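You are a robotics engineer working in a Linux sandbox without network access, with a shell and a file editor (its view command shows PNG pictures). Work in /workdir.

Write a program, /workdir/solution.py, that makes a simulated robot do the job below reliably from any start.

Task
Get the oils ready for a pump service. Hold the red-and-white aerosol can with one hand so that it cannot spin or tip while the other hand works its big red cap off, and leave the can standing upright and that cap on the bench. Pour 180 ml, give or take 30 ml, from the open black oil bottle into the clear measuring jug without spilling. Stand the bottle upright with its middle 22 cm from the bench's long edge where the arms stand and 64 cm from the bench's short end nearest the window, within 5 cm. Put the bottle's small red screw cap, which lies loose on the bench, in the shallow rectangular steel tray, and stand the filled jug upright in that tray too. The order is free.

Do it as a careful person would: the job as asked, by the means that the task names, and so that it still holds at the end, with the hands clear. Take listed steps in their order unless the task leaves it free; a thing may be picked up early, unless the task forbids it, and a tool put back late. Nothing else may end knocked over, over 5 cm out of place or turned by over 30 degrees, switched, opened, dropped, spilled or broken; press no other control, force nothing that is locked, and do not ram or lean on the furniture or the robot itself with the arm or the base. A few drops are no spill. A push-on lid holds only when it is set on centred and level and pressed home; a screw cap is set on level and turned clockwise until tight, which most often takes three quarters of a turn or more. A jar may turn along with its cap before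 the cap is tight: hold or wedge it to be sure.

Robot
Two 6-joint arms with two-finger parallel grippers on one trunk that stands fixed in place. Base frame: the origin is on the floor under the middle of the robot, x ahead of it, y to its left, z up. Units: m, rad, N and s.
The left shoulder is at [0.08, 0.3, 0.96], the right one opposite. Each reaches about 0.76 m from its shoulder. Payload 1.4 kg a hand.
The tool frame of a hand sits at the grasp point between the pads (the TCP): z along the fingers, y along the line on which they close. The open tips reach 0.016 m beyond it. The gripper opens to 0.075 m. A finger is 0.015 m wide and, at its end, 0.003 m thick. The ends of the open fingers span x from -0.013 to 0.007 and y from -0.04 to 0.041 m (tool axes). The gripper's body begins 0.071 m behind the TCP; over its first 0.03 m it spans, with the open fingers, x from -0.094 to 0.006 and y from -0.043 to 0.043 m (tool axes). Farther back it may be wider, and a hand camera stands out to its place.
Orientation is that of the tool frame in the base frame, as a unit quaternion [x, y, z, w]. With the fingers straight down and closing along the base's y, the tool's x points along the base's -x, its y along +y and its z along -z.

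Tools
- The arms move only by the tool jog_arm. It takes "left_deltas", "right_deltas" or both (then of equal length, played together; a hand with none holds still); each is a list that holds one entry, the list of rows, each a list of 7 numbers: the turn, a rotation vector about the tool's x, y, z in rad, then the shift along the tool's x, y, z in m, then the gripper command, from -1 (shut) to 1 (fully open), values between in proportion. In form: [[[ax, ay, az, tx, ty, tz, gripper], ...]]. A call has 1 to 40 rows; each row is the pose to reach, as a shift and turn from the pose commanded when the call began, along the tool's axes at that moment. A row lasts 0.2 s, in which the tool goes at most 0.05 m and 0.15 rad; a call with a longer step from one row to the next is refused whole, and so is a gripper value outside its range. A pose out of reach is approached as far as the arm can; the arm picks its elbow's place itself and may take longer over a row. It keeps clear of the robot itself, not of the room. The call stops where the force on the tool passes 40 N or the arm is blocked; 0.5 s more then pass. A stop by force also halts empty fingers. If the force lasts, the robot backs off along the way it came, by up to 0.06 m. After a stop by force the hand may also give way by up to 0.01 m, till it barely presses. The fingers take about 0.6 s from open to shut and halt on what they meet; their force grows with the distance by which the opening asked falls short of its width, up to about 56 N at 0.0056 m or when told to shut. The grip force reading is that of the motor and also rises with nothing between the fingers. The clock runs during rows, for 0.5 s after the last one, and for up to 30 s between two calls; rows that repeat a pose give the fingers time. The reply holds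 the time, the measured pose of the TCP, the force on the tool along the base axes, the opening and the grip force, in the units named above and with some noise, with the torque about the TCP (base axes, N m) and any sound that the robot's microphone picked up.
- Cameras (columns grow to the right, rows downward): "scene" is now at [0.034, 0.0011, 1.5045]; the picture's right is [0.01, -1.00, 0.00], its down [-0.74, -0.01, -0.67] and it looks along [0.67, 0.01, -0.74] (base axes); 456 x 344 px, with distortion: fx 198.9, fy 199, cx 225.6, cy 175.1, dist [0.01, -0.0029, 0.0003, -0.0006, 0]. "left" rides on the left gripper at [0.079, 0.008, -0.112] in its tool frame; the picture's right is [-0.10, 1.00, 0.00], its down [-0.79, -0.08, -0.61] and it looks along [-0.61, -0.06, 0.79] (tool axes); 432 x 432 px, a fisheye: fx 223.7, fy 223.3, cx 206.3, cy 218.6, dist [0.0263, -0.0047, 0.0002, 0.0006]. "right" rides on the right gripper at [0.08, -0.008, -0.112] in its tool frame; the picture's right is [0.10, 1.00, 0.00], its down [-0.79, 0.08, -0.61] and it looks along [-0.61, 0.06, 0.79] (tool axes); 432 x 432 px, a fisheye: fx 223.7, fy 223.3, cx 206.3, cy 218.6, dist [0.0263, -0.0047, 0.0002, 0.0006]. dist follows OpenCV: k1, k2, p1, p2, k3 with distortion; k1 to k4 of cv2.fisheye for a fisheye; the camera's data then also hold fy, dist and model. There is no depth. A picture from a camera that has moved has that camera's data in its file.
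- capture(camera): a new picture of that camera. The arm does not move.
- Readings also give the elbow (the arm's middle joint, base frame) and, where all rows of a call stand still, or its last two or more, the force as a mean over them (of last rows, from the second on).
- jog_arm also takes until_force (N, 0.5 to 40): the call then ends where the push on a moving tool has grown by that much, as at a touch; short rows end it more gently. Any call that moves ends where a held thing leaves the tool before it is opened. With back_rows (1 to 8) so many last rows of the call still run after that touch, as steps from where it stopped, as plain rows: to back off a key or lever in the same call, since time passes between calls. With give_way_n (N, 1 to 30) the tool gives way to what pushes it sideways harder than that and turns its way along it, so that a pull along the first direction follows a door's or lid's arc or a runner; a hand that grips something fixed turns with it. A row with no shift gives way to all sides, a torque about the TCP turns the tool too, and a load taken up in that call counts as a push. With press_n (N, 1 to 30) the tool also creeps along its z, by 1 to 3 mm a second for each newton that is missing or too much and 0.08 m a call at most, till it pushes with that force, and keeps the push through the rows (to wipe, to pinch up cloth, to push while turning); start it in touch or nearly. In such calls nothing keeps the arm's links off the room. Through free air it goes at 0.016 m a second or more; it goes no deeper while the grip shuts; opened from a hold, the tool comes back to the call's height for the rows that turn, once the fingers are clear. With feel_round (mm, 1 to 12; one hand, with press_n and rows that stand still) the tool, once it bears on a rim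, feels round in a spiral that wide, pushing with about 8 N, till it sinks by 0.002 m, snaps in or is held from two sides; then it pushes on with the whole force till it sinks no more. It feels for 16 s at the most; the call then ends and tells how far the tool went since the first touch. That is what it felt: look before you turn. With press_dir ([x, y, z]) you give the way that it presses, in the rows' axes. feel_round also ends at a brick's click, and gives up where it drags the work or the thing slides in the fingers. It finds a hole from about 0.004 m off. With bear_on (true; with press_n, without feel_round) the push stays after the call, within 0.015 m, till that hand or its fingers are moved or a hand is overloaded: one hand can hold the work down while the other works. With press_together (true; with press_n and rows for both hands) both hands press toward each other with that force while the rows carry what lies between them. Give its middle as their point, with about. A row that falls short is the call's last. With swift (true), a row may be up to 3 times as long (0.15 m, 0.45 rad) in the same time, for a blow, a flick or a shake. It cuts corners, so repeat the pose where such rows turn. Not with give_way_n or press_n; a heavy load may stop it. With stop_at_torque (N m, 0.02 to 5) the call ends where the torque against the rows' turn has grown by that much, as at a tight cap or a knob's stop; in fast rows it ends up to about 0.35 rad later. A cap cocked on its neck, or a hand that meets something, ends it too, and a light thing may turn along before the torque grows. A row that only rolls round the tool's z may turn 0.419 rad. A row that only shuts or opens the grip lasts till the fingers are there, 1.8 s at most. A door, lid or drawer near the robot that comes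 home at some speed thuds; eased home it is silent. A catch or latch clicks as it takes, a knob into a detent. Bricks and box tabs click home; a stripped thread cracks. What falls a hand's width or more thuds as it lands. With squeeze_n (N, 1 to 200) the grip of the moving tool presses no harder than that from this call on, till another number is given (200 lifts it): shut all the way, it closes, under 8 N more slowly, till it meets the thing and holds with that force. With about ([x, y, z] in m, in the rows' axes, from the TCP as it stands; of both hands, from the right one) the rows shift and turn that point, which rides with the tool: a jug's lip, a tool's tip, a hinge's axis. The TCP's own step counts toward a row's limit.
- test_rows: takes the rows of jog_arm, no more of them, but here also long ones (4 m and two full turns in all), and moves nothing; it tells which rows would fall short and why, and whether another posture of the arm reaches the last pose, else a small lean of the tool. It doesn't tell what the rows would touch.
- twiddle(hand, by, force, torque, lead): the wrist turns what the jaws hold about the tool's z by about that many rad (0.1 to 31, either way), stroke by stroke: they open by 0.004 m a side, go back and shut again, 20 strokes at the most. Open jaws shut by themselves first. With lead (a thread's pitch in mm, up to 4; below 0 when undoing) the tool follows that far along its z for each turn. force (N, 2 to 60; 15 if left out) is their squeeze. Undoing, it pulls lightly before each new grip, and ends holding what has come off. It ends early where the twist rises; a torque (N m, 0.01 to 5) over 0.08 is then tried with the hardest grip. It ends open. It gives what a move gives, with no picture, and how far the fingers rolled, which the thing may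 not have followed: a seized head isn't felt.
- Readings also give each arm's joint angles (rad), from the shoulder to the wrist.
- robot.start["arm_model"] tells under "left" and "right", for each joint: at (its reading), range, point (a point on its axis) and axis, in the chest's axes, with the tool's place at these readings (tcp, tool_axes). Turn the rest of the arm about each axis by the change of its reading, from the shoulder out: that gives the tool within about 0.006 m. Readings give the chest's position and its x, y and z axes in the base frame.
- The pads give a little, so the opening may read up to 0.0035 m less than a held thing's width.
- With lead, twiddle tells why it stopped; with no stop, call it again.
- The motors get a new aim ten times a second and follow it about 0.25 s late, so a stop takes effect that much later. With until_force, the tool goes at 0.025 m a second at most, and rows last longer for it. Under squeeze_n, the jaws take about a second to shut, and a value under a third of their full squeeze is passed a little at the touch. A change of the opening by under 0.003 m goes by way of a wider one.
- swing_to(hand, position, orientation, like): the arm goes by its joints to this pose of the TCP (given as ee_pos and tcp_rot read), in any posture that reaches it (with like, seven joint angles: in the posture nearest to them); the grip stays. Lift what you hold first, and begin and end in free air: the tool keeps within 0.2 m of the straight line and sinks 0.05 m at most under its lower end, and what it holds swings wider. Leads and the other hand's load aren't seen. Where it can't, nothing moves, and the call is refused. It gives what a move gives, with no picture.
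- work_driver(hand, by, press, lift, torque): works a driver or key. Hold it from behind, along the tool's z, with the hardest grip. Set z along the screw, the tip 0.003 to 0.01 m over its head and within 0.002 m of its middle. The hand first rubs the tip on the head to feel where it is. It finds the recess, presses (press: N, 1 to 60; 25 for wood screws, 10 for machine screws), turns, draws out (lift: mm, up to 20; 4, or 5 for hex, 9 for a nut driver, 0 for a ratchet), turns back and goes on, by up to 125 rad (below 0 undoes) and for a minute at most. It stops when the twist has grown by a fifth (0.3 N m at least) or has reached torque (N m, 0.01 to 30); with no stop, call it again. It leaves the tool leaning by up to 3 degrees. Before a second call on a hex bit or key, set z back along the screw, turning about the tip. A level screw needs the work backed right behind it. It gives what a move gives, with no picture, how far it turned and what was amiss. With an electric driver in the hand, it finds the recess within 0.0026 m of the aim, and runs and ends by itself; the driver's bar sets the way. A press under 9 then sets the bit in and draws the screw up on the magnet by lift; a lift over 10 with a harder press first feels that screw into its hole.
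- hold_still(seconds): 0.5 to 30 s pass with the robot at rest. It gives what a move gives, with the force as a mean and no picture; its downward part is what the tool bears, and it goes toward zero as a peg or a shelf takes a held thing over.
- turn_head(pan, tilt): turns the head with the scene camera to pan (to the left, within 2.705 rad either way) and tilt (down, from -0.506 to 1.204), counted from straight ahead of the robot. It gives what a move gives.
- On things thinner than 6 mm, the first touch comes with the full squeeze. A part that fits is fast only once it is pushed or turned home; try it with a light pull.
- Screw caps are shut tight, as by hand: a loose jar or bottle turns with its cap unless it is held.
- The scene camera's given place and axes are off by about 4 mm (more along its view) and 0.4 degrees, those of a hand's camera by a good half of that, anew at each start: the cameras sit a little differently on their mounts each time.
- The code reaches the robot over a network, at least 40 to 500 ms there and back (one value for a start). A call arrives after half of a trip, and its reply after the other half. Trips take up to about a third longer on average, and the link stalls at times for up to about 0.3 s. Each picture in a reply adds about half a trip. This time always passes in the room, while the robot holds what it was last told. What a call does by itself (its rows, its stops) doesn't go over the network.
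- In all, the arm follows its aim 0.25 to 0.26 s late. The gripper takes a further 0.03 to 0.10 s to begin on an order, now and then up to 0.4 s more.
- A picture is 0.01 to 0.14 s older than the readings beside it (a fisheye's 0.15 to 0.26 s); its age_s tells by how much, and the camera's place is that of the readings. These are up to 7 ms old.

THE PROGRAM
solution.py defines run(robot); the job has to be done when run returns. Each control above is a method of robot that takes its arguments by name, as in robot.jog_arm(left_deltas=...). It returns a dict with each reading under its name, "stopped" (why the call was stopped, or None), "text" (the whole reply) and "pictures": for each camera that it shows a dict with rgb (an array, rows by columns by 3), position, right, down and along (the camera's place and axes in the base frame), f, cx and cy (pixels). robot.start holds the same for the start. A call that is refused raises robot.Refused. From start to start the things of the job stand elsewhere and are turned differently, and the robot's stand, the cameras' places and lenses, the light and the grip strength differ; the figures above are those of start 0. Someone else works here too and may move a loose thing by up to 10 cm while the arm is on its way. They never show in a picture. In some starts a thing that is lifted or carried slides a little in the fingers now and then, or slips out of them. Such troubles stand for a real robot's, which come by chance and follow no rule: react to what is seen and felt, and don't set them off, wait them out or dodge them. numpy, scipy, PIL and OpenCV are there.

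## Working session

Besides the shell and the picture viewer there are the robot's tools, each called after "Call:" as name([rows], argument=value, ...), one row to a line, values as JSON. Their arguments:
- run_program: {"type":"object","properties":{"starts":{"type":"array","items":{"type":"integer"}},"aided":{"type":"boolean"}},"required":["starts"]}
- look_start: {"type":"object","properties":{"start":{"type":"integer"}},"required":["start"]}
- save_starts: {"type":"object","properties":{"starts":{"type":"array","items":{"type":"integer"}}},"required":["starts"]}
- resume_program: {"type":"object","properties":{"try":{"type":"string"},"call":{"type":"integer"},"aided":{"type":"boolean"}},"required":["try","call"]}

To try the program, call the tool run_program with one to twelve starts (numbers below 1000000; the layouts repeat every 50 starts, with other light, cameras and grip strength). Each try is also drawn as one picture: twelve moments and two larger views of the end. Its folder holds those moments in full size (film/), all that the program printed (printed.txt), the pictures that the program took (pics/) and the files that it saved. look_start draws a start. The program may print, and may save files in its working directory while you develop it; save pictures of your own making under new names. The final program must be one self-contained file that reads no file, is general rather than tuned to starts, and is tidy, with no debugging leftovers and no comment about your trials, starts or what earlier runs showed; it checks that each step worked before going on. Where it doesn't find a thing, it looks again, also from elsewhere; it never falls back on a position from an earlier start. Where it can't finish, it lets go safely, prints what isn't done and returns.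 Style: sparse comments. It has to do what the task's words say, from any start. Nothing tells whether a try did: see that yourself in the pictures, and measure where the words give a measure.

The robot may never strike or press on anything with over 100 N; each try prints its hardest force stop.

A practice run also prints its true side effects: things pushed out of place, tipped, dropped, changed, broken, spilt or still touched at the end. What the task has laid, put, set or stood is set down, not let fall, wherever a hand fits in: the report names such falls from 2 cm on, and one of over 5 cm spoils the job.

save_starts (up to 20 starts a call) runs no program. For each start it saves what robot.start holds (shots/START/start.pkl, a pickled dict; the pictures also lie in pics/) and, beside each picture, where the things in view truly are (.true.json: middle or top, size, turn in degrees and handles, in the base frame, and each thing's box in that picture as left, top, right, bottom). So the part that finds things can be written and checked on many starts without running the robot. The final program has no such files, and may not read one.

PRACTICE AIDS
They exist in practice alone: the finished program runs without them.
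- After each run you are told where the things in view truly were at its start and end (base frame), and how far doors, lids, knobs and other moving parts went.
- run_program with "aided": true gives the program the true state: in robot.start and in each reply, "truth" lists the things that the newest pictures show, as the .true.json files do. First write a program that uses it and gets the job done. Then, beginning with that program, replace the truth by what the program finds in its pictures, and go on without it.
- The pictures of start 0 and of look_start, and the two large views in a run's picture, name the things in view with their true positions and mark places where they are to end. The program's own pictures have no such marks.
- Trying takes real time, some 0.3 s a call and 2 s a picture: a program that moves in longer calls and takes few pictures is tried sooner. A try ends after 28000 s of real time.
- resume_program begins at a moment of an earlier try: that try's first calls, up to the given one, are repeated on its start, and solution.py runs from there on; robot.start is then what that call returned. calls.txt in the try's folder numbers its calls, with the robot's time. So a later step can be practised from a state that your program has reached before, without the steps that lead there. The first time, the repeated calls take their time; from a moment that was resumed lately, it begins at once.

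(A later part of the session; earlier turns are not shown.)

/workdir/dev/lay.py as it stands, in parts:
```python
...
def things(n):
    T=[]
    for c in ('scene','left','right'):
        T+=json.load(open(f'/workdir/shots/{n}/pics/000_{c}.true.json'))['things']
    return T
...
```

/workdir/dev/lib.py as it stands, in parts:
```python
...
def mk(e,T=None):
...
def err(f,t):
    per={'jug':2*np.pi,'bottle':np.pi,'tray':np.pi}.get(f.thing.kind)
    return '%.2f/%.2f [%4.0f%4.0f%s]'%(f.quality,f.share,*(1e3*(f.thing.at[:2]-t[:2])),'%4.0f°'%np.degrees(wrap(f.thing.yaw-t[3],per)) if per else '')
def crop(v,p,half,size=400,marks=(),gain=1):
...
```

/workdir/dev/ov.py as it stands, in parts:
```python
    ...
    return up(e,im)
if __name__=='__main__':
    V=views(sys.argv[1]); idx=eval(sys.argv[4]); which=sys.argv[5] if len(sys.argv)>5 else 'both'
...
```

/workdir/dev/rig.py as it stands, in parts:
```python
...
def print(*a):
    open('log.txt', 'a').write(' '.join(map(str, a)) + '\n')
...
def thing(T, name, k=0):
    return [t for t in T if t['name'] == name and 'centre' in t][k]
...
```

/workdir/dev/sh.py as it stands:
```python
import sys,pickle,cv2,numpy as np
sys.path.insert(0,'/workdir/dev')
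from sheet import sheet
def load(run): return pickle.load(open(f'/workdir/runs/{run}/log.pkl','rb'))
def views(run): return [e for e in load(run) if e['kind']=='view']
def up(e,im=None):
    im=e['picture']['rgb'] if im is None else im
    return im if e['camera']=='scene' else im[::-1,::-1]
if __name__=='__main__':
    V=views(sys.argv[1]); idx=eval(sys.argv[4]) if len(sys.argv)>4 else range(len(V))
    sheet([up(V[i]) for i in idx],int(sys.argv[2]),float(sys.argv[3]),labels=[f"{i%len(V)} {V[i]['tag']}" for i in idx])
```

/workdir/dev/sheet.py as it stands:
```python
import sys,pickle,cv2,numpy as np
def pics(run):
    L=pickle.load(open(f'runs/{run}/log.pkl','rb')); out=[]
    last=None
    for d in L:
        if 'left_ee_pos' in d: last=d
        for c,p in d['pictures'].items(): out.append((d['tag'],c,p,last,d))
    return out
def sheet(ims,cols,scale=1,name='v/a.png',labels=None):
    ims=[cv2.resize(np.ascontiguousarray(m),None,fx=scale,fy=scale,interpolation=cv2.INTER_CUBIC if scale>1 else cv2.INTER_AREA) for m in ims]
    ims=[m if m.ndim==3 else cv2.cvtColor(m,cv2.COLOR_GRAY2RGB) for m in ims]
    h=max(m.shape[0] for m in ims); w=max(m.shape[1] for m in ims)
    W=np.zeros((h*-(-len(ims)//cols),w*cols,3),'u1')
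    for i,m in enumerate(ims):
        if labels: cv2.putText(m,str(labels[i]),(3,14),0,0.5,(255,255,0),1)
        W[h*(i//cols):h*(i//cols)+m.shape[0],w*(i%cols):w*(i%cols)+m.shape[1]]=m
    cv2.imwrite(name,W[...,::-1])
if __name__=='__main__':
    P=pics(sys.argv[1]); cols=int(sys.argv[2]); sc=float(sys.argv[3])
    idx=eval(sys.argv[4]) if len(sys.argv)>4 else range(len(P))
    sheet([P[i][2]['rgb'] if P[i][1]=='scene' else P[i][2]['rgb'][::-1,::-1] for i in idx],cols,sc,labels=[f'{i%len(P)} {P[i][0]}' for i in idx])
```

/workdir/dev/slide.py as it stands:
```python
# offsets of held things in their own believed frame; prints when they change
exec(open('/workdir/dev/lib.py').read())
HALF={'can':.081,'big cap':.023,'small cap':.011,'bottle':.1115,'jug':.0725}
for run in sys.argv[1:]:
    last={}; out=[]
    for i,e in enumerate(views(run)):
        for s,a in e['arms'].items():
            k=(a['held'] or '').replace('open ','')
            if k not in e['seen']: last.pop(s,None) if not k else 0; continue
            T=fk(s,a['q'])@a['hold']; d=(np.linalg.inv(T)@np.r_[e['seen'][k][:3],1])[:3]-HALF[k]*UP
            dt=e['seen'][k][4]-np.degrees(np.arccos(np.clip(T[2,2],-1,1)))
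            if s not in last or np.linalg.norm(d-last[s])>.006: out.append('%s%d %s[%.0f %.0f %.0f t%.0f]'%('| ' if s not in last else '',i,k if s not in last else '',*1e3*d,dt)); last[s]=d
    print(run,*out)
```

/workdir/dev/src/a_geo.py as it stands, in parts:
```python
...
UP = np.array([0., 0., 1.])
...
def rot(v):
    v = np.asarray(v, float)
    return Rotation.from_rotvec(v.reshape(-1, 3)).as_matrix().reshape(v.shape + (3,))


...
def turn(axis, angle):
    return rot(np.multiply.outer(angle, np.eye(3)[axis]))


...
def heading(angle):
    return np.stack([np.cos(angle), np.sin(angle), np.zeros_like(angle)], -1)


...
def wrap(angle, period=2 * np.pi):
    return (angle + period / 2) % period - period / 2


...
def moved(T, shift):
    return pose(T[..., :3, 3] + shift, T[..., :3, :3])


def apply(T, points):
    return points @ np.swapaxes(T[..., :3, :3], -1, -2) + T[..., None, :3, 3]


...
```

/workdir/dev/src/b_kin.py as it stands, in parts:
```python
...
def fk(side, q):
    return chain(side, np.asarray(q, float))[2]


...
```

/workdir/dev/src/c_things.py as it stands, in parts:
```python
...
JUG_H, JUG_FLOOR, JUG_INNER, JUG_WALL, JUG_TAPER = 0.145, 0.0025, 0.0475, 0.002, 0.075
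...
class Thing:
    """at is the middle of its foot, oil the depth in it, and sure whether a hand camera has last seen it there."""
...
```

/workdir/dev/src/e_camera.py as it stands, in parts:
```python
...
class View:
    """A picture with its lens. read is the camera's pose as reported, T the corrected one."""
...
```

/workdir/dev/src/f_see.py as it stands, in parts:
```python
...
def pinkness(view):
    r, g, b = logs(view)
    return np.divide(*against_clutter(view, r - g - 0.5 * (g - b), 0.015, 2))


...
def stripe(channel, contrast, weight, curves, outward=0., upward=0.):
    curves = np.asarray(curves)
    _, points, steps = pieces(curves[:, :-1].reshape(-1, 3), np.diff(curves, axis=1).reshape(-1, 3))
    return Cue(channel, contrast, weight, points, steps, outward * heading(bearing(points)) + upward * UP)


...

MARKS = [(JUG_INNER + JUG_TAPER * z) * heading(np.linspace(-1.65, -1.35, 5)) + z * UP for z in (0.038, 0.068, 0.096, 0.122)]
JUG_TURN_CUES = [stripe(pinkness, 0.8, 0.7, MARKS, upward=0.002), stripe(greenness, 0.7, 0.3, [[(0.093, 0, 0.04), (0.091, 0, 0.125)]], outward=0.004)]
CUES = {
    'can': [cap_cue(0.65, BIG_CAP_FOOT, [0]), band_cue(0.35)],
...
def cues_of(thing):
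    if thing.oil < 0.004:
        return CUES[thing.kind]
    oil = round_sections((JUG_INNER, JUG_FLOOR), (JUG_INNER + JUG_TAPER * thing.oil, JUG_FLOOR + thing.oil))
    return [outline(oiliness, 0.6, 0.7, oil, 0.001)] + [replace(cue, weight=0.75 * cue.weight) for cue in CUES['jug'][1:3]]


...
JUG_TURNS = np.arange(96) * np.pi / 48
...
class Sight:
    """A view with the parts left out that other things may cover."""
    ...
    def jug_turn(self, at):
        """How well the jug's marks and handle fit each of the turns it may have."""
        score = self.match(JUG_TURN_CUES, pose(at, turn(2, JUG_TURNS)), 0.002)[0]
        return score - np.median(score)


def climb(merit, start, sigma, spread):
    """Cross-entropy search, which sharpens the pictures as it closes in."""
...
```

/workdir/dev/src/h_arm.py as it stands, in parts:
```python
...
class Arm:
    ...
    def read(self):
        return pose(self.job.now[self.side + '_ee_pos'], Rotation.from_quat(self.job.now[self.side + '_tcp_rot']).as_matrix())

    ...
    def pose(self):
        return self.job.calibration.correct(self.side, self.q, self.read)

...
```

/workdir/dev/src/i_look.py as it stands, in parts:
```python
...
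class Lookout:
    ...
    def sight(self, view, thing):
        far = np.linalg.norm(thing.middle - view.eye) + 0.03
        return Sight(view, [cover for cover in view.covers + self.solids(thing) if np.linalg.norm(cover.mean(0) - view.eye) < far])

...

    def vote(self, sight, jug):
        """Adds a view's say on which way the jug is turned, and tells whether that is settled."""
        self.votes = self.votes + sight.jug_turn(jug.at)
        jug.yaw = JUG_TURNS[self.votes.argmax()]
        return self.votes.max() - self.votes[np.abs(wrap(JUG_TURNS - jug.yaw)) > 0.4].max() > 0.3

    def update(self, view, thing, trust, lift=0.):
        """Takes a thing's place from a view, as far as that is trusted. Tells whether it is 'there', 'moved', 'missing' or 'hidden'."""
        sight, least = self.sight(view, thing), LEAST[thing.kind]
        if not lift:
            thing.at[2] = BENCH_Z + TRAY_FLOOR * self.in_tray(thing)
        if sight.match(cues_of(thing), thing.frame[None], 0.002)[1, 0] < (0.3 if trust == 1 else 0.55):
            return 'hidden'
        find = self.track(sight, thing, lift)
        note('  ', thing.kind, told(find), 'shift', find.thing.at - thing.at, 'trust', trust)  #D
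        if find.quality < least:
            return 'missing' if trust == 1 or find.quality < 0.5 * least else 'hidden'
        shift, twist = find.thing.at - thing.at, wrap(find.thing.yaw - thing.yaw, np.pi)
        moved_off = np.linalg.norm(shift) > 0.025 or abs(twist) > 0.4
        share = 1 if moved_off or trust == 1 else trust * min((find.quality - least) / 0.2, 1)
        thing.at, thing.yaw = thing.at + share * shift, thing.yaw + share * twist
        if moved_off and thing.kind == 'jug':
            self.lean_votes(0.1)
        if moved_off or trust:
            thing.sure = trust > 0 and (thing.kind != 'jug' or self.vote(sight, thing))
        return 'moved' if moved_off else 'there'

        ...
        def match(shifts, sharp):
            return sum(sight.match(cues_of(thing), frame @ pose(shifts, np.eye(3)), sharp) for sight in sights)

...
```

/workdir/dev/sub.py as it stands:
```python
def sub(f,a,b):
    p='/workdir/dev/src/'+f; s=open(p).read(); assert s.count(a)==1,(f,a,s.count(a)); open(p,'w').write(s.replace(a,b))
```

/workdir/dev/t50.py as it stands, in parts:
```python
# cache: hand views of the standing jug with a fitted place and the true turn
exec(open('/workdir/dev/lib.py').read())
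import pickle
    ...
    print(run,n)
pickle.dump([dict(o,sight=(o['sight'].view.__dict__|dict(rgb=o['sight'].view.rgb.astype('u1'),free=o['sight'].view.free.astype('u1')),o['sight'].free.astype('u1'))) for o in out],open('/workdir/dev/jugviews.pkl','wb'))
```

```bash
cd /workdir; export OMP_NUM_THREADS=1 OPENBLAS_NUM_THREADS=1; awk '/== uncap/{n++} n==1' runs/016_start55/log.txt | cut -c1-170 | tail -32; awk '/== uncap/{n++} n==2' runs/016_start55/log.txt | grep -A28 '^meet' | cut -c1-170;  python dev/slide.py 013_start0 013_start2 014_start0 015_start1 015_start36 015_start52 016_start36; python dev/sh.py 016_start55 4 0.8 "[26,27,28,29,30,37,38,40]"
```

```text
   jug 0.55/1.00<-3 2 1 -3d> shift [-0.5 1.4 0.0] trust 0
review
grip can 0.03376 (right 129)
   ~ r travel.follow 192.9 [448.7 -237.6 1038.9] e [-39.4 2.5 -156.2 -5.7 -12.7 -4.0] F (1.8 -0.1 -0.3) w 0.075  
   ~ r travel.follow 198.6 [408.6 -235.2 881.5] e [0.7 0.1 1.2 0.5 -0.2 -0.2] F (-1.1 2.1 3.2) w 0.075  
   ~ r reach.wait 199.4 [408.6 -235.1 881.5] e [0.7 -0.0 1.2 0.5 -0.1 -0.0] F (-0.3 2.2 2.1) w 0.075  
view 25 right reach.confirm
   far 0.27/1.00<5 -5 0>
   can 0.38/1.00<2 -3 -2> shift [2.3 -4.5 -1.7] trust 1
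   ~ r reach.slide 200.5 [411.6 -240.1 880.1] e [0.1 0.5 0.9 0.4 -0.2 0.0] F (-0.6 1.8 1.2) w 0.075  
   ~ r reach.slide 202.4 [454.2 -274.1 880.5] e [1.1 1.0 0.5 -0.0 -0.1 -0.2] F (-2.7 0.2 2.2) w 0.075  
   ~ r settle.wait 203.4 [456.0 -272.8 882.0] e [-0.7 -0.3 -1.0 -0.1 0.1 -0.1] F (-2.1 -0.5 1.1) w 0.075  
   ~ r reach.wait 204.2 [456.0 -272.8 882.1] e [-0.7 -0.3 -1.1 -0.1 0.1 -0.2] F (-2.5 -1.6 1.1) w 0.075  
view 26 right reach.confirm
   can 0.41/1.00<2 -1 -1> shift [-0.7 2.3 0.9] trust 1
   ~ r reach.slide 206.2 [491.7 -297.2 882.7] e [-1.4 -1.0 -0.8 0.2 0.2 -0.0] F (-1.9 -0.6 1.9) w 0.075  
   ~ r jaws.wait 207.8 [492.3 -297.0 882.3] e [-2.1 -1.2 -0.4 0.3 -0.1 -0.0] F (-2.3 -0.5 2.6) w 0.0651  
closed can 0.0651
   ~ r close.slide 209.6 [490.5 -297.8 888.8] e [0.7 -1.0 3.5 0.6 -1.6 0.1] F (0.9 0.4 -6.5) w 0.0651  
   ~ r close.slide 211.3 [493.3 -298.1 913.6] e [-2.1 -0.8 -1.4 0.0 -0.1 0.4] F (-0.4 1.3 -4.1) w 0.065  
view 27 right pick.close (can [-7.7 1.2 -29.6] tilt 3)
meet 0.03185 [420.0 -80.0 870.0] 0.15
   ~ r travel.follow 220 [417.4 -66.1 971.5] e [2.2 -0.3 0.7 0.3 -0.6 -0.0] F (-2.3 -0.2 -3.5) w 0.065  pop
HEARD pop
   ~ l travel.follow 227.8 [416.1 39.4 1011.2] e [-1.5 0.6 -0.8 0.0 0.4 0.0] F (2.1 0.8 0.9) w 0.0748  
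   ~ l settle.wait 228.7 [414.9 40.1 1009.7] e [-0.2 -0.0 0.8 -0.2 0.0 -0.2] F (3.2 0.2 1.9) w 0.0748  
   ~ l pull_cap.wait 229.5 [415.4 40.2 1009.6] e [-0.7 -0.2 0.8 -0.1 0.1 -0.1] F (0.1 0.3 1) w 0.0748  
view 28 left pull_cap.reseat (can [1.5 -13.6 -29.6] tilt 10)
spot [-6.6 9.4 -26.2] 0.20/0.62 [156.8 156.7 157.0 136.3 -28.0]
TROUBLE the can has slid in the fingers (attempt uncap pull_cap reseat)
   ~ l let_go.slide 232.1 [409.5 129.3 997.1] e [2.4 -0.4 -0.6 -0.1 -0.2 -0.2] F (-0.7 0.5 -0.8) w 0.0748  
   ~ l travel.follow 239.8 [207.5 588.1 1120.8] e [-0.9 -0.0 -1.0 -0.3 0.1 0.2] F (1.2 1.1 0.7) w 0.0748  
meet 0.03178 [420.0 -80.0 870.0] 0.15
   ~ r travel.follow 314.7 [416.1 -72.4 967.3] e [3.6 1.6 -0.2 0.7 -0.6 0.2] F (-5 0.9 -3.9) w 0.0649  
   ~ r settle.wait 315.7 [418.2 -71.3 966.4] e [1.5 0.4 0.7 0.1 -0.4 -0.1] F (-2.5 0.5 -2.8) w 0.0649  
   ~ l travel.follow 323.5 [416.4 39.6 1014.2] e [-1.3 -0.5 -3.2 -0.0 0.5 -0.0] F (1.9 0.7 1.7) w 0.0748  
   ~ l settle.wait 324.4 [416.2 37.8 1011.6] e [-1.1 1.3 -0.7 0.3 0.4 0.2] F (0.3 0.3 2.1) w 0.0748  
   ~ l settle.wait 325.4 [414.3 38.5 1008.2] e [0.8 0.6 2.8 0.2 -0.4 -0.0] F (1.9 0.3 1.9) w 0.0748  
   ~ l settle.wait 326.4 [413.0 40.4 1007.1] e [2.1 -1.3 3.8 -0.3 -0.6 0.1] F (-3.6 0.9 -2.1) w 0.0748  
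   ~ l pull_cap.wait 327.2 [413.1 40.4 1007.2] e [2.0 -1.3 3.7 -0.1 -0.6 0.1] F (-3 0.7 -1.2) w 0.0748  
view 38 left pull_cap.reseat (can [-1.3 -2.0 -1.7] tilt 9)
spot [-8.2 1.5 -1.0] 0.25/0.60 [247.7 247.4 -29.5 -28.7 -28.7]
   ~ l pull_cap.slide 329.5 [407.8 -9.2 1015.3] e [3.8 -2.4 2.7 -0.6 -0.7 -0.1] F (-5.4 2 -2.1) w 0.0748  
   ~ l settle.wait 330.5 [412.8 -12.2 1016.7] e [-1.2 0.6 1.3 -0.2 0.0 -0.2] F (-3.7 1.7 -1.1) w 0.0748  
   ~ l settle.wait 331.4 [413.0 -12.0 1016.9] e [-1.4 0.3 1.1 -0.1 0.1 -0.3] F (-1.6 1.5 -1.9) w 0.0748  
   ~ l settle.wait 332.4 [412.7 -12.0 1018.1] e [-1.2 0.4 -0.1 0.0 0.0 0.1] F (-3.2 0.8 -1.8) w 0.0748  
   ~ l pull_cap.wait 333.2 [412.7 -12.0 1018.2] e [-1.2 0.4 -0.2 0.0 0.0 0.1] F (-2.6 1.5 -2.1) w 0.0748  
view 39 left pull_cap.reseat (can [3.6 4.4 -1.8] tilt 9)
spot [-0.6 -0.6 0.1] 0.24/0.57 [238.1 237.7 -28.8 220.9 2.5]
   ~ l pull_cap.slide 335.3 [412.2 -55.5 1028.0] e [1.1 -1.2 -2.9 0.5 0.1 0.5] F (-7 4.9 -3.4) w 0.0748  
   ~ l settle.wait 336.2 [414.6 -57.4 1025.8] e [-1.4 0.6 -0.7 0.2 0.2 0.2] F (-4.4 2.3 -1.9) w 0.0748  
view 40 left uncap.pull_cap (can [3.2 5.2 -2.1] tilt 9)
   ~ l jaws.wait 337.9 [414.3 -57.9 1026.2] e [-1.1 1.1 -1.1 0.2 -0.3 -0.0] F (-0.3 1 1) w 0.0646  
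closed big cap 0.0646
   ~ l pull_cap.slide 339.9 [413.4 -52.7 1053.6] e [-0.1 0.4 1.2 -0.4 -0.5 0.0] F (-4.5 1.9 -3.1) w 0.0646  
   ~ r pull_cap.slide 341.6 [421.5 -73.5 947.5] e [-1.9 -0.6 -2.2 -0.3 0.5 -0.1] F (4.2 -0.2 -1.2) w 0.0649  
   ~ l pull_cap.slide 343.5 [412.9 -47.8 1084.2] e [0.5 0.1 0.3 -0.3 -0.1 -0.2] F (-5.9 2.1 -3.7) w 0.0646  
view 41 left uncap.pull_cap (big cap [1.8 5.5 -1.2] tilt 9) (open can [2.1 6.6 -1.2] tilt 9)
   ~ l pull_cap.slide 345.6 [411.8 40.6 1070.7] e [-1.2 0.6 0.2 -0.2 -0.4 -0.1] F (5.2 -1.2 2.1) w 0.0646  
   ~ l travel.follow 350.4 [302.4 329.0 1097.6] e [-95.8 259.1 22.2 1.4 6.5 71.5] F (0.5 -0.9 -2.6) w 0.0646  
   ~ l travel.follow 355 [206.5 590.2 1115.6] e [0.2 -2.1 4.2 0.8 -0.3 -0.2] F (0 -2.5 -3.3) w 0.0646  
013_start0 | 36 bottle[0 -2 4 t-0] 44 [-0 4 7 t1] 67 [1 -2 4 t-0] | 78 small cap[3 -4 3 t-0] 79 [4 -14 4 t1] | 89 jug[0 -4 -2 t2] 90 [-3 9 -1 t2]
013_start2 | 36 bottle[8 -5 -2 t0] | 45 bottle[5 -6 8 t1] 49 [3 -9 22 t-0] 82 [5 -1 11 t1] | 91 small cap[-4 5 0 t-0] 92 [7 3 2 t1] | 102 jug[11 6 0 t2] 103 [11 -2 2 t3]
014_start0 | 16 can[2 -2 3 t1] | 20 big cap[7 1 2 t1] 21 [-0 16 -4 t-1] 25 [7 -3 4 t1] | 33 bottle[-1 -1 6 t0] 39 [-1 6 8 t0] 66 [-1 1 4 t1] | 75 small cap[5 -3 2 t0] 76 [5 -13 4 t1] | 86 jug[2 -1 -3 t-1]
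015_start1 | 16 small cap[7 4 -0 t-0] 17 [4 -15 1 t1] | 26 can[6 3 -0 t-1] | 30 big cap[12 9 1 t-0] 31 [-8 4 -6 t-0] 35 [5 -6 4 t1] | 45 bottle[3 -7 -3 t0] 46 [10 -4 -1 t-0] | 54 bottle[2 -6 0 t1] 57 [3 -2 -5 t1] 60 [11 1 1 t-0] 64 [6 -2 -3 t-1] 93 [8 -11 -12 t-2] 98 [10 -3 -1 t1] 115 [9 -1 -7 t0] 127 [9 -0 -1 t0] 131 [9 -12 1 t3] | 142 jug[16 1 1 t3]
015_start36 | 17 small cap[7 -4 -2 t1] 18 [7 -15 -1 t1] | 27 can[6 -3 -1 t-1] 28 [-12 -8 -68 t4] 34 [743 249 -707 t52] 37 [735 253 -713 t52] 40 [736 249 -718 t52] 43 [743 248 -712 t52] | 55 bottle[4 -3 2 t1] 58 [-1 -8 1 t-0] | 71 bottle[1 -9 1 t1] 85 [10 -4 -4 t-0] 131 [4 -9 -4 t1] | 166 jug[10 10 -1 t1] 167 [19 -6 -2 t-0]
015_start52 | 17 small cap[-5 -2 -6 t0] 18 [0 5 -3 t-0] | 27 can[-5 5 -1 t0] 29 [-0 9 -2 t1] | 31 big cap[-4 6 -15 t1] 32 [9 0 -14 t-0] 34 [-5 6 0 t-1] 36 [-2 8 -15 t1] | 46 bottle[6 -3 -1 t3] 49 [4 -10 -3 t2] 52 [7 -2 4 t3] 77 [-5 8 -14 t3] | 88 jug[0 9 -2 t2]
016_start36 | 34 small cap[10 -2 -3 t1] 35 [12 -13 -2 t1] | 44 can[6 -3 -0 t-0] 45 [-8 -5 -5 t1] 46 [0 -10 -0 t1] | 48 big cap[1 -9 -0 t2] 49 [10 9 -2 t-1] 49 [15 -8 5 t1] 53 [1 -10 2 t2] | 63 bottle[-3 -4 6 t1] 64 [-5 -4 -1 t2] 68 [8 -2 -3 t1] | 109 jug[13 10 -1 t1] 110 [20 16 -4 t5]
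```

View /workdir/v/a.png

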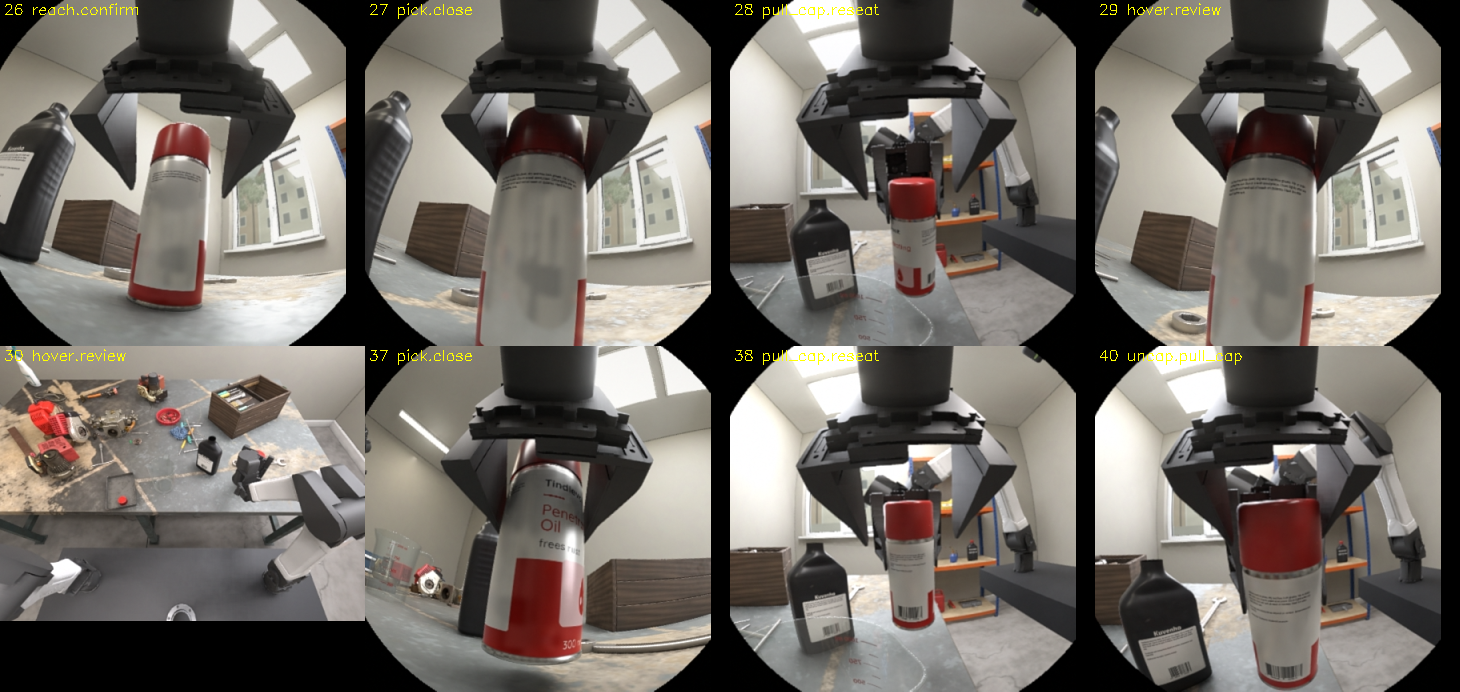

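```bash
cd /workdir; export OMP_NUM_THREADS=1 OPENBLAS_NUM_THREADS=1; cat > dev/t51.py <<'E'
exec(open('/workdir/dev/lib.py').read())
import pickle
D=pickle.load(open('/workdir/dev/jugviews.pkl','rb'))
for o in D:
    d,free=o['sight']; v=View.__new__(View); v.__dict__=d; v.rgb=v.rgb.astype('f4'); v.free=v.free.astype('f4')
    s=Sight.__new__(Sight); s.view,s.free,s.maps=v,free.astype('f4'),{}; o['s']=s
def evaluate(name,fn):
    rows={}
    for o in D:
        sc=fn(o['s'],o['at']); o['sc']=sc
        near=np.abs(wrap(JUG_TURNS-o['yaw']))<.25; far=np.abs(wrap(JUG_TURNS-o['yaw']))>.45
        rows.setdefault(o['run'],[]).append((sc[near].max()-sc[far].max(),o['oil']))
    print(name)
    for r,x in rows.items():
        x=np.array(x); e=x[x[:,1]<.004,0]; f=x[x[:,1]>=.004,0]
        print('  ',r,'empty %.2f (min %.2f, right %d/%d)'%(e.mean(),e.min(),(e>0).sum(),len(e)), 'full %.2f (min %.2f, %d/%d)'%(f.mean(),f.min(),(f>0).sum(),len(f)) if len(f) else '')
def now(s,at): return s.jug_turn(at)
def lifted(lifts,cues=None):
    def fn(s,at):
        c=cues or JUG_TURN_CUES
        fr=pose(at+np.multiply.outer(lifts,UP)[:,None],turn(2,JUG_TURNS)).reshape(-1,4,4)
        a=s.match(c[:1],fr,.002)[0].reshape(len(lifts),-1).max(0); b=s.match(c[1:],pose(at,turn(2,JUG_TURNS)),.002)[0] if len(c)>1 else 0
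        return a+b-np.median(a+b)
    return fn
if __name__=='__main__':
    evaluate('now',now)
    evaluate('lift',lifted(np.arange(-.006,.0061,.0015)))
    evaluate('lift marks only',lifted(np.arange(-.006,.0061,.0015),JUG_TURN_CUES[:1]))
    for o in D:
        if o['run']=='016_start36' and o['i'] in (4,12,14): print(o['i'],1e3*(o['at']-o['was']))
    tiles=[crop(o['s'].view,o['at']+.07*UP,.1,400,[(JUG_TURN_CUES,pose(o['at'],turn(2,o['yaw'])),(0,255,255))]) for o in D if o['run']=='016_start36' and o['i'] in (4,6,12,14)]
    tiles+=[cv2.resize(np.clip(128+100*pinkness(o['s'].view),0,255).astype('u1')[::-1,::-1][200:400,130:330],(400,400))[...,None].repeat(3,-1) for o in D if o['run']=='016_start36' and o['i'] in (4,6,12,14)]
    sheet(tiles,4,1)
E
python dev/t51.py
```

```text
now
   013_start0 empty 0.41 (min 0.30, right 7/7) full 0.02 (min -0.41, 10/21)
   013_start2 empty 0.31 (min 0.05, right 8/8) full 0.12 (min -0.17, 8/11)
   014_start0 empty 0.44 (min 0.33, right 8/8) full 0.26 (min -0.04, 10/12)
   014_start1 empty 0.36 (min -0.29, right 53/57) 
   015_start1 empty 0.14 (min -0.32, right 8/12) full 0.22 (min -0.23, 7/8)
   015_start36 empty 0.30 (min -0.35, right 14/16) full 0.23 (min -0.14, 8/10)
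   015_start52 empty 0.10 (min -0.13, right 6/9) full 0.08 (min -0.19, 3/7)
   016_start36 empty 0.31 (min -0.38, right 15/17) full 0.01 (min -0.37, 3/4)
   016_start55 empty 0.23 (min -0.02, right 9/11) full 0.41 (min 0.17, 6/6)
lift
   013_start0 empty 0.40 (min 0.32, right 7/7) full 0.15 (min -0.33, 16/21)
   013_start2 empty 0.30 (min 0.01, right 8/8) full 0.13 (min -0.16, 8/11)
   014_start0 empty 0.42 (min 0.35, right 8/8) full 0.26 (min -0.10, 11/12)
   014_start1 empty 0.38 (min -0.10, right 55/57) 
   015_start1 empty 0.24 (min -0.03, right 11/12) full 0.27 (min 0.18, 8/8)
   015_start36 empty 0.43 (min 0.27, right 16/16) full 0.35 (min 0.14, 10/10)
   015_start52 empty 0.16 (min -0.19, right 7/9) full 0.24 (min -0.04, 5/7)
   016_start36 empty 0.41 (min 0.19, right 17/17) full 0.33 (min 0.19, 4/4)
   016_start55 empty 0.31 (min -0.05, right 10/11) full 0.35 (min 0.17, 6/6)
lift marks only
   013_start0 empty 0.33 (min 0.19, right 7/7) full 0.12 (min -0.29, 16/21)
   013_start2 empty 0.28 (min 0.06, right 8/8) full 0.14 (min -0.12, 8/11)
   014_start0 empty 0.34 (min 0.20, right 8/8) full 0.24 (min -0.07, 11/12)
   014_start1 empty 0.34 (min -0.09, right 55/57) 
   015_start1 empty 0.24 (min -0.14, right 11/12) full 0.29 (min 0.19, 8/8)
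   015_start36 empty 0.34 (min 0.23, right 16/16) full 0.28 (min 0.14, 10/10)
   015_start52 empty 0.15 (min -0.13, right 7/9) full 0.20 (min -0.07, 5/7)
   016_start36 empty 0.33 (min 0.25, right 17/17) full 0.28 (min 0.19, 4/4)
   016_start55 empty 0.28 (min -0.23, right 10/11) full 0.35 (min 0.17, 6/6)
4 [-12.1  -1.1   0. ]
12 [-5.6 -3.1  0. ]
14 [-3.6 -2.9  0. ]
```

View /workdir/v/a.png

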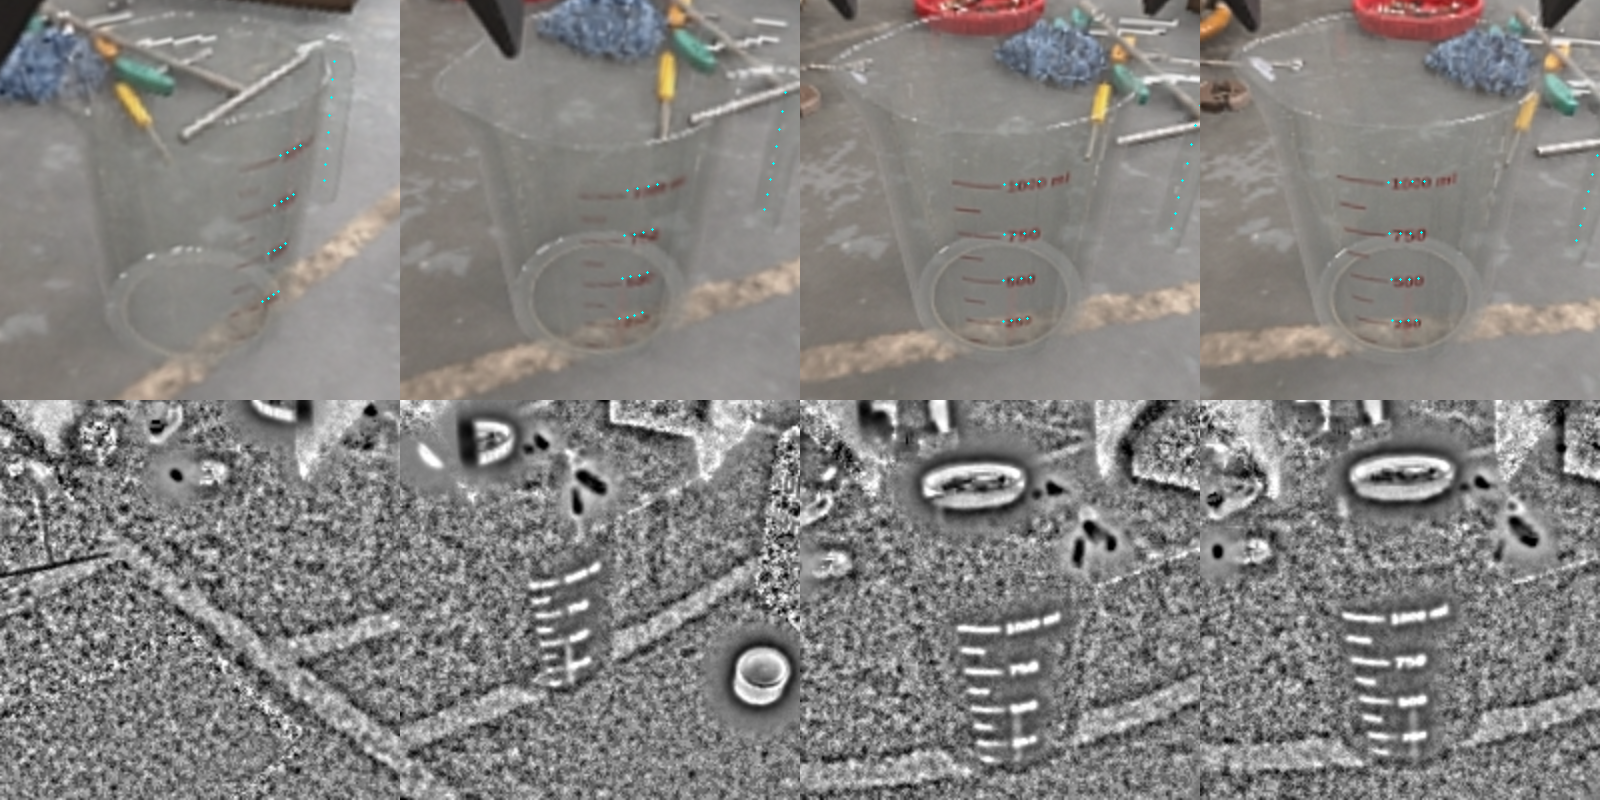

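```bash
cd /workdir; export OMP_NUM_THREADS=1 OPENBLAS_NUM_THREADS=1; cat > dev/t52.py <<'E'
src=open('/workdir/dev/t51.py').read().split("if __name__")[0]; exec(src)
def marks(a,b,zs=(0.038, 0.068, 0.096, 0.122),n=9): return [(JUG_INNER + JUG_TAPER * z) * heading(np.linspace(a,b,n)) + z * UP for z in zs]
H=JUG_TURN_CUES[1]
L=np.arange(-.006,.0061,.0015)
def brief(name,fn):
    x=[];errs=[]
    for o in D:
        sc=fn(o['s'],o['at']); d=wrap(JUG_TURNS-o['yaw']); m=sc[np.abs(d)<.25].max()-sc[np.abs(d)>.45].max()
        x.append((m,o['oil'])); 
        if m>0: errs.append(d[sc.argmax()])
    x=np.array(x); e=x[x[:,1]<.004,0]; f=x[x[:,1]>=.004,0]
    print(name,'empty %.2f (min %.2f, %d/%d)'%(e.mean(),e.min(),(e>0).sum(),len(e)),'full %.2f (min %.2f, %d/%d)'%(f.mean(),f.min(),(f>0).sum(),len(f)),'bias %.2f sd %.2f'%(np.mean(errs),np.std(errs)),flush=True)
brief('digits',lifted(L))
for a in (-1.9,-2.05):
  for c in (.8,1.5):
    brief(f'wide {a} {c}',lifted(L,[stripe(pinkness,c,.7,marks(a,-1.35),upward=.002),H]))
brief('wide .9/.2',lifted(L,[stripe(pinkness,1.2,.9,marks(-2.,-1.35),upward=.002),replace(H,weight=.2)]))
brief('wide L2',lifted(np.arange(-.008,.0081,.002),[stripe(pinkness,1.2,.8,marks(-2.,-1.35),upward=.002),H]))
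E
python dev/t52.py
```

```text
digits empty 0.36 (min -0.19, 139/145) full 0.23 (min -0.33, 68/79) bias -0.01 sd 0.09
wide -1.9 0.8 empty 0.34 (min -0.20, 138/145) full 0.23 (min -0.26, 67/79) bias 0.03 sd 0.08
wide -1.9 1.5 empty 0.26 (min -0.18, 139/145) full 0.16 (min -0.16, 67/79) bias 0.04 sd 0.09
wide -2.05 0.8 empty 0.28 (min -0.20, 139/145) full 0.16 (min -0.24, 66/79) bias 0.08 sd 0.09
wide -2.05 1.5 empty 0.21 (min -0.18, 139/145) full 0.11 (min -0.15, 65/79) bias 0.08 sd 0.10
wide .9/.2 empty 0.30 (min -0.13, 139/145) full 0.19 (min -0.22, 68/79) bias 0.06 sd 0.07
wide L2 empty 0.28 (min -0.19, 140/145) full 0.17 (min -0.20, 67/79) bias 0.06 sd 0.08
```

```bash
cd /workdir; export OMP_NUM_THREADS=1 OPENBLAS_NUM_THREADS=1; python - <<'E'
import sys; sys.path.insert(0,'dev')
from sub import sub
sub('dev/src/f_see.py','''        score = self.match(JUG_TURN_CUES, pose(at, turn(2, JUG_TURNS)), 0.002)[0]
''','''        frames = pose(at, turn(2, JUG_TURNS))
        marks = [self.match([JUG_MARKS], moved(frames, lift * UP), 0.002)[0] for lift in np.linspace(-0.006, 0.006, 9)]
        score = np.max(marks, 0) + self.match([JUG_HANDLE], frames, 0.002)[0]
''')
sub('dev/src/f_see.py','''MARKS = [(JUG_INNER + JUG_TAPER * z) * heading(np.linspace(-1.65, -1.35, 5)) + z * UP for z in (0.038, 0.068, 0.096, 0.122)]
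JUG_TURN_CUES = [stripe(pinkness, 0.8, 0.7, MARKS, upward=0.002), stripe(greenness, 0.7, 0.3, [[(0.093, 0, 0.04), (0.091, 0, 0.125)]], outward=0.004)]
''','''JUG_MARKS = stripe(pinkness, 0.8, 0.7, [(JUG_INNER + JUG_TAPER * z) * heading(np.linspace(-1.65, -1.35, 5)) + z * UP
                                        for z in (0.038, 0.068, 0.096, 0.122)], upward=0.002)
JUG_HANDLE = stripe(greenness, 0.7, 0.3, [[(0.093, 0, 0.04), (0.091, 0, 0.125)]], outward=0.004)
''')
sub('dev/src/i_look.py','''    def vote(self, sight, jug):
        """Adds a view's say on which way the jug is turned, and tells whether that is settled."""
        self.votes = self.votes + sight.jug_turn(jug.at)
        jug.yaw = JUG_TURNS[self.votes.argmax()]
''','''    def vote(self, sight, at):
        """Adds a view's say on which way the jug is turned, and tells whether that is settled."""
        jug, self.votes = self.things['jug'], self.votes + sight.jug_turn(at)
        jug.yaw = JUG_TURNS[self.votes.argmax()]
''')
sub('dev/src/i_look.py',"self.vote(sight, thing))","self.vote(sight, find.thing.at))")
E
cat > dev/t53.py <<'E'
# in-hand fits with the hand's own camera
exec(open('/workdir/dev/lib.py').read())
HALF = {'can': .081, 'open can': .081, 'big cap': .023, 'small cap': .011, 'bottle': .1115, 'jug': .0725}
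def fit(s,thing,frame,pivot,play,swing,slides):
    def frames(x):
        R=rot(x[...,3:]); return frame@pose(x[...,:3]+pivot-R@pivot,R)
    sigma=np.array([play,play,.008,swing,swing,1e-6])
    def match(x,sharp): return s.match(cues_of(thing),frames(x),sharp)
    def merit(x,sharp): return match(x,sharp)[0]-.005*np.minimum(np.square(x/sigma),9).sum(1)
    xs=np.array([climb(merit,np.r_[0,0,-sl,0,0,0],sigma,.005) for sl in slides]); m=merit(xs,.001); x=xs[m.argmax()]
    return x,match(x[None],.001)[:,0],m,frames(x)
kinds=sys.argv[1].split(','); tiles=[]
for run in sorted(p.split('/')[-1] for p in glob.glob('/workdir/runs/01[3-9]_*')):
    V=views(run)
    for i,e in enumerate(V):
        c=e['camera']
        if c=='scene' or e['arms'][c]['held'] not in kinds or e['tag'].endswith('place'): continue
        a=e['arms'][c]; kind=a['held']; k=kind.replace('open ','')
        frame=fk(c,a['q'])@a['hold']; v=mk(e); th=Thing(kind,frame[:3,3],oil=e['things'][k][3] if len(e['things'][k])>3 else .024*(k=='jug'))
        s=Sight(v,[]); pivot=np.linalg.inv(a['hold'])[:3,3]
        x,q,m,F=fit(s,th,frame,pivot,.002 if k=='jug' else .003,.06 if k=='jug' else .02,(0,) if k=='jug' else (0,.015,.03,.05,.07))
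        t=e['seen'].get(k); mid=HALF[kind]*UP[None]
        print(run,i,kind,e['tag'],'x',1e3*x[:3],np.degrees(x[3:5]),'%.2f/%.2f'%tuple(q),100*m,'foot moved',1e3*(F[:3,3]-frame[:3,3]),'true-before',None if t is None else 1e3*(t[:3]-apply(frame,mid)[0]),'after',None if t is None else 1e3*(t[:3]-apply(F,mid)[0]),t is not None and t[4])
        tiles.append(crop(v,apply(frame,mid*(.3 if k=='jug' else 1))[0],.12,300,[(cues_of(th)[:2],frame,(255,0,0)),(cues_of(th)[:2],F,(0,255,255))]))
sheet(tiles[-24:],6,1)
E
python dev/t53.py jug
```

```text
013_start0 89 jug pick.close x [-1.  -1.5 -1.8] [0.1 1.6] 0.47/0.94 [46.2] foot moved [ 1.2 -4.4 -2.1] true-before [ 4.4  0.  -1.6] after [3.1 2.5 0.5] 2.0
013_start0 90 jug place.review x [ 1.  -0.8 -2.9] [-1.3  2.2] 0.32/0.94 [31.] foot moved [ 2.6  4.5 -1.7] true-before [ 5.7 -7.9 -0.6] after [  5.3 -10.1   1.2] 2.0
013_start2 102 jug pick.close x [1.3 1.  2.4] [-1.1 -0.7] 0.59/0.93 [58.3] foot moved [1.6 2.7 3.7] true-before [-5.9 10.8  0.1] after [-6.   8.9 -3.6] 2.0
013_start2 103 jug place.review x [ 0.2  0.6 -3.5] [-2.   1.1] 0.44/0.94 [43.5] foot moved [ 3.1  3.1 -1.6] true-before [-9.6  4.9  2. ] after [-10.7   3.9   3.7] 3.0
014_start0 86 jug pick.close x [-0.7  1.1 -0. ] [ 0.4 -0.3] 0.46/0.91 [46.2] foot moved [-2.  -0.2 -0.2] true-before [ 1.1  1.9 -2.9] after [ 2.5  2.4 -2.7] 0.0
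014_start0 87 jug place.review x [-1.  -1.1 -5.3] [0.2 1.1] 0.51/0.90 [50.] foot moved [-0.3 -3.3 -6.1] true-before [ 5.   0.5 -1.4] after [4.7 2.6 4.7] 1.0
015_start1 142 jug pick.close x [-0.1 -1.4 -1.9] [-1.8 -3.6] 0.46/0.94 [45.3] foot moved [ 7.8 -5.4 -0. ] true-before [16.3  1.3  1. ] after [13.1  4.4  1.2] 3.0
015_start1 143 jug hover.review x [ 1.7 -0.9  0.8] [-1.7 -1.8] 0.42/0.93 [40.8] foot moved [ 5.6 -4.5  2.5] true-before [18.3 -0.7  1.5] after [14.9  1.8 -0.9] 4.0
015_start36 166 jug pick.close x [ 1.2  0.4 -3.5] [ 2.1 -2.9] 0.40/0.85 [39.5] foot moved [ 5.  -7.7 -3.5] true-before [  9.9 -10.1  -1.5] after [ 7.5 -6.2  2.1] 1.0
015_start36 167 jug hover.review x [ 0.3  0.6 -4.6] [ 2.4 -2.5] 0.25/0.84 [23.8] foot moved [ 5.8  6.  -4. ] true-before [19.1 -6.1 -1.6] after [16.4 -9.   2.5] 0.0
015_start52 88 jug pick.close x [-0.1 -0.4  4.4] [-0.8  2.3] 0.54/0.94 [53.7] foot moved [ 2.1 -5.2  4.7] true-before [-9.   0.  -2.1] after [-10.2   2.3  -6.8] 2.0
015_start52 89 jug hover.review x [-1.6 -0.3  1.1] [-1.2  2.4] 0.46/0.94 [45.2] foot moved [ 6.5 -3.8  1.8] true-before [-8.  -2.3  2.5] after [-11.4  -0.1   0.8] 2.0
016_start36 109 jug pick.close x [ 2.9  1.4 -2.7] [ 2.2 -2.8] 0.42/0.85 [39.7] foot moved [ 6.4 -9.3 -2.4] true-before [ 10.4 -13.   -0.8] after [ 6.8 -7.2  1.8] 1.0
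016_start36 110 jug hover.review x [ 4.4  2.4 -6. ] [ 4.6 -6.6] 0.46/0.95 [39.6] foot moved [ 13.1 -19.7  -5.1] true-before [ 15.7 -20.3  -3.8] after [ 8.5 -9.   2.1] 5.0
016_start55 111 jug pick.close x [ 2.7 -0.6 -2.7] [-2.3 -2. ] 0.49/0.94 [47.9] foot moved [ 5.4 -7.3 -0.2] true-before [ 6.4 -4.6 -0.9] after [ 2.7 -0.7 -0.6] 2.0
016_start55 112 jug hover.review x [  2.2  -2.8 -10.7] [-2.8 -7.7] 0.41/0.94 [35.7] foot moved [20.8 -3.6 -6.7] true-before [13.7 -5.3 -2.5] after [ 3.2 -2.6  5. ] 5.0Traceback (most recent call last):
  File "<stdin>", line 3, in <module>
  File "/workdir/dev/sub.py", line 2, in sub
    p='/workdir/dev/src/'+f; s=open(p).read(); assert s.count(a)==1,(f,a,s.count(a)); open(p,'w').write(s.replace(a,b))
                               ~~~~^^^
FileNotFoundError: [Errno 2] No such file or directory: '/workdir/dev/src/dev/src/f_see.py'
```

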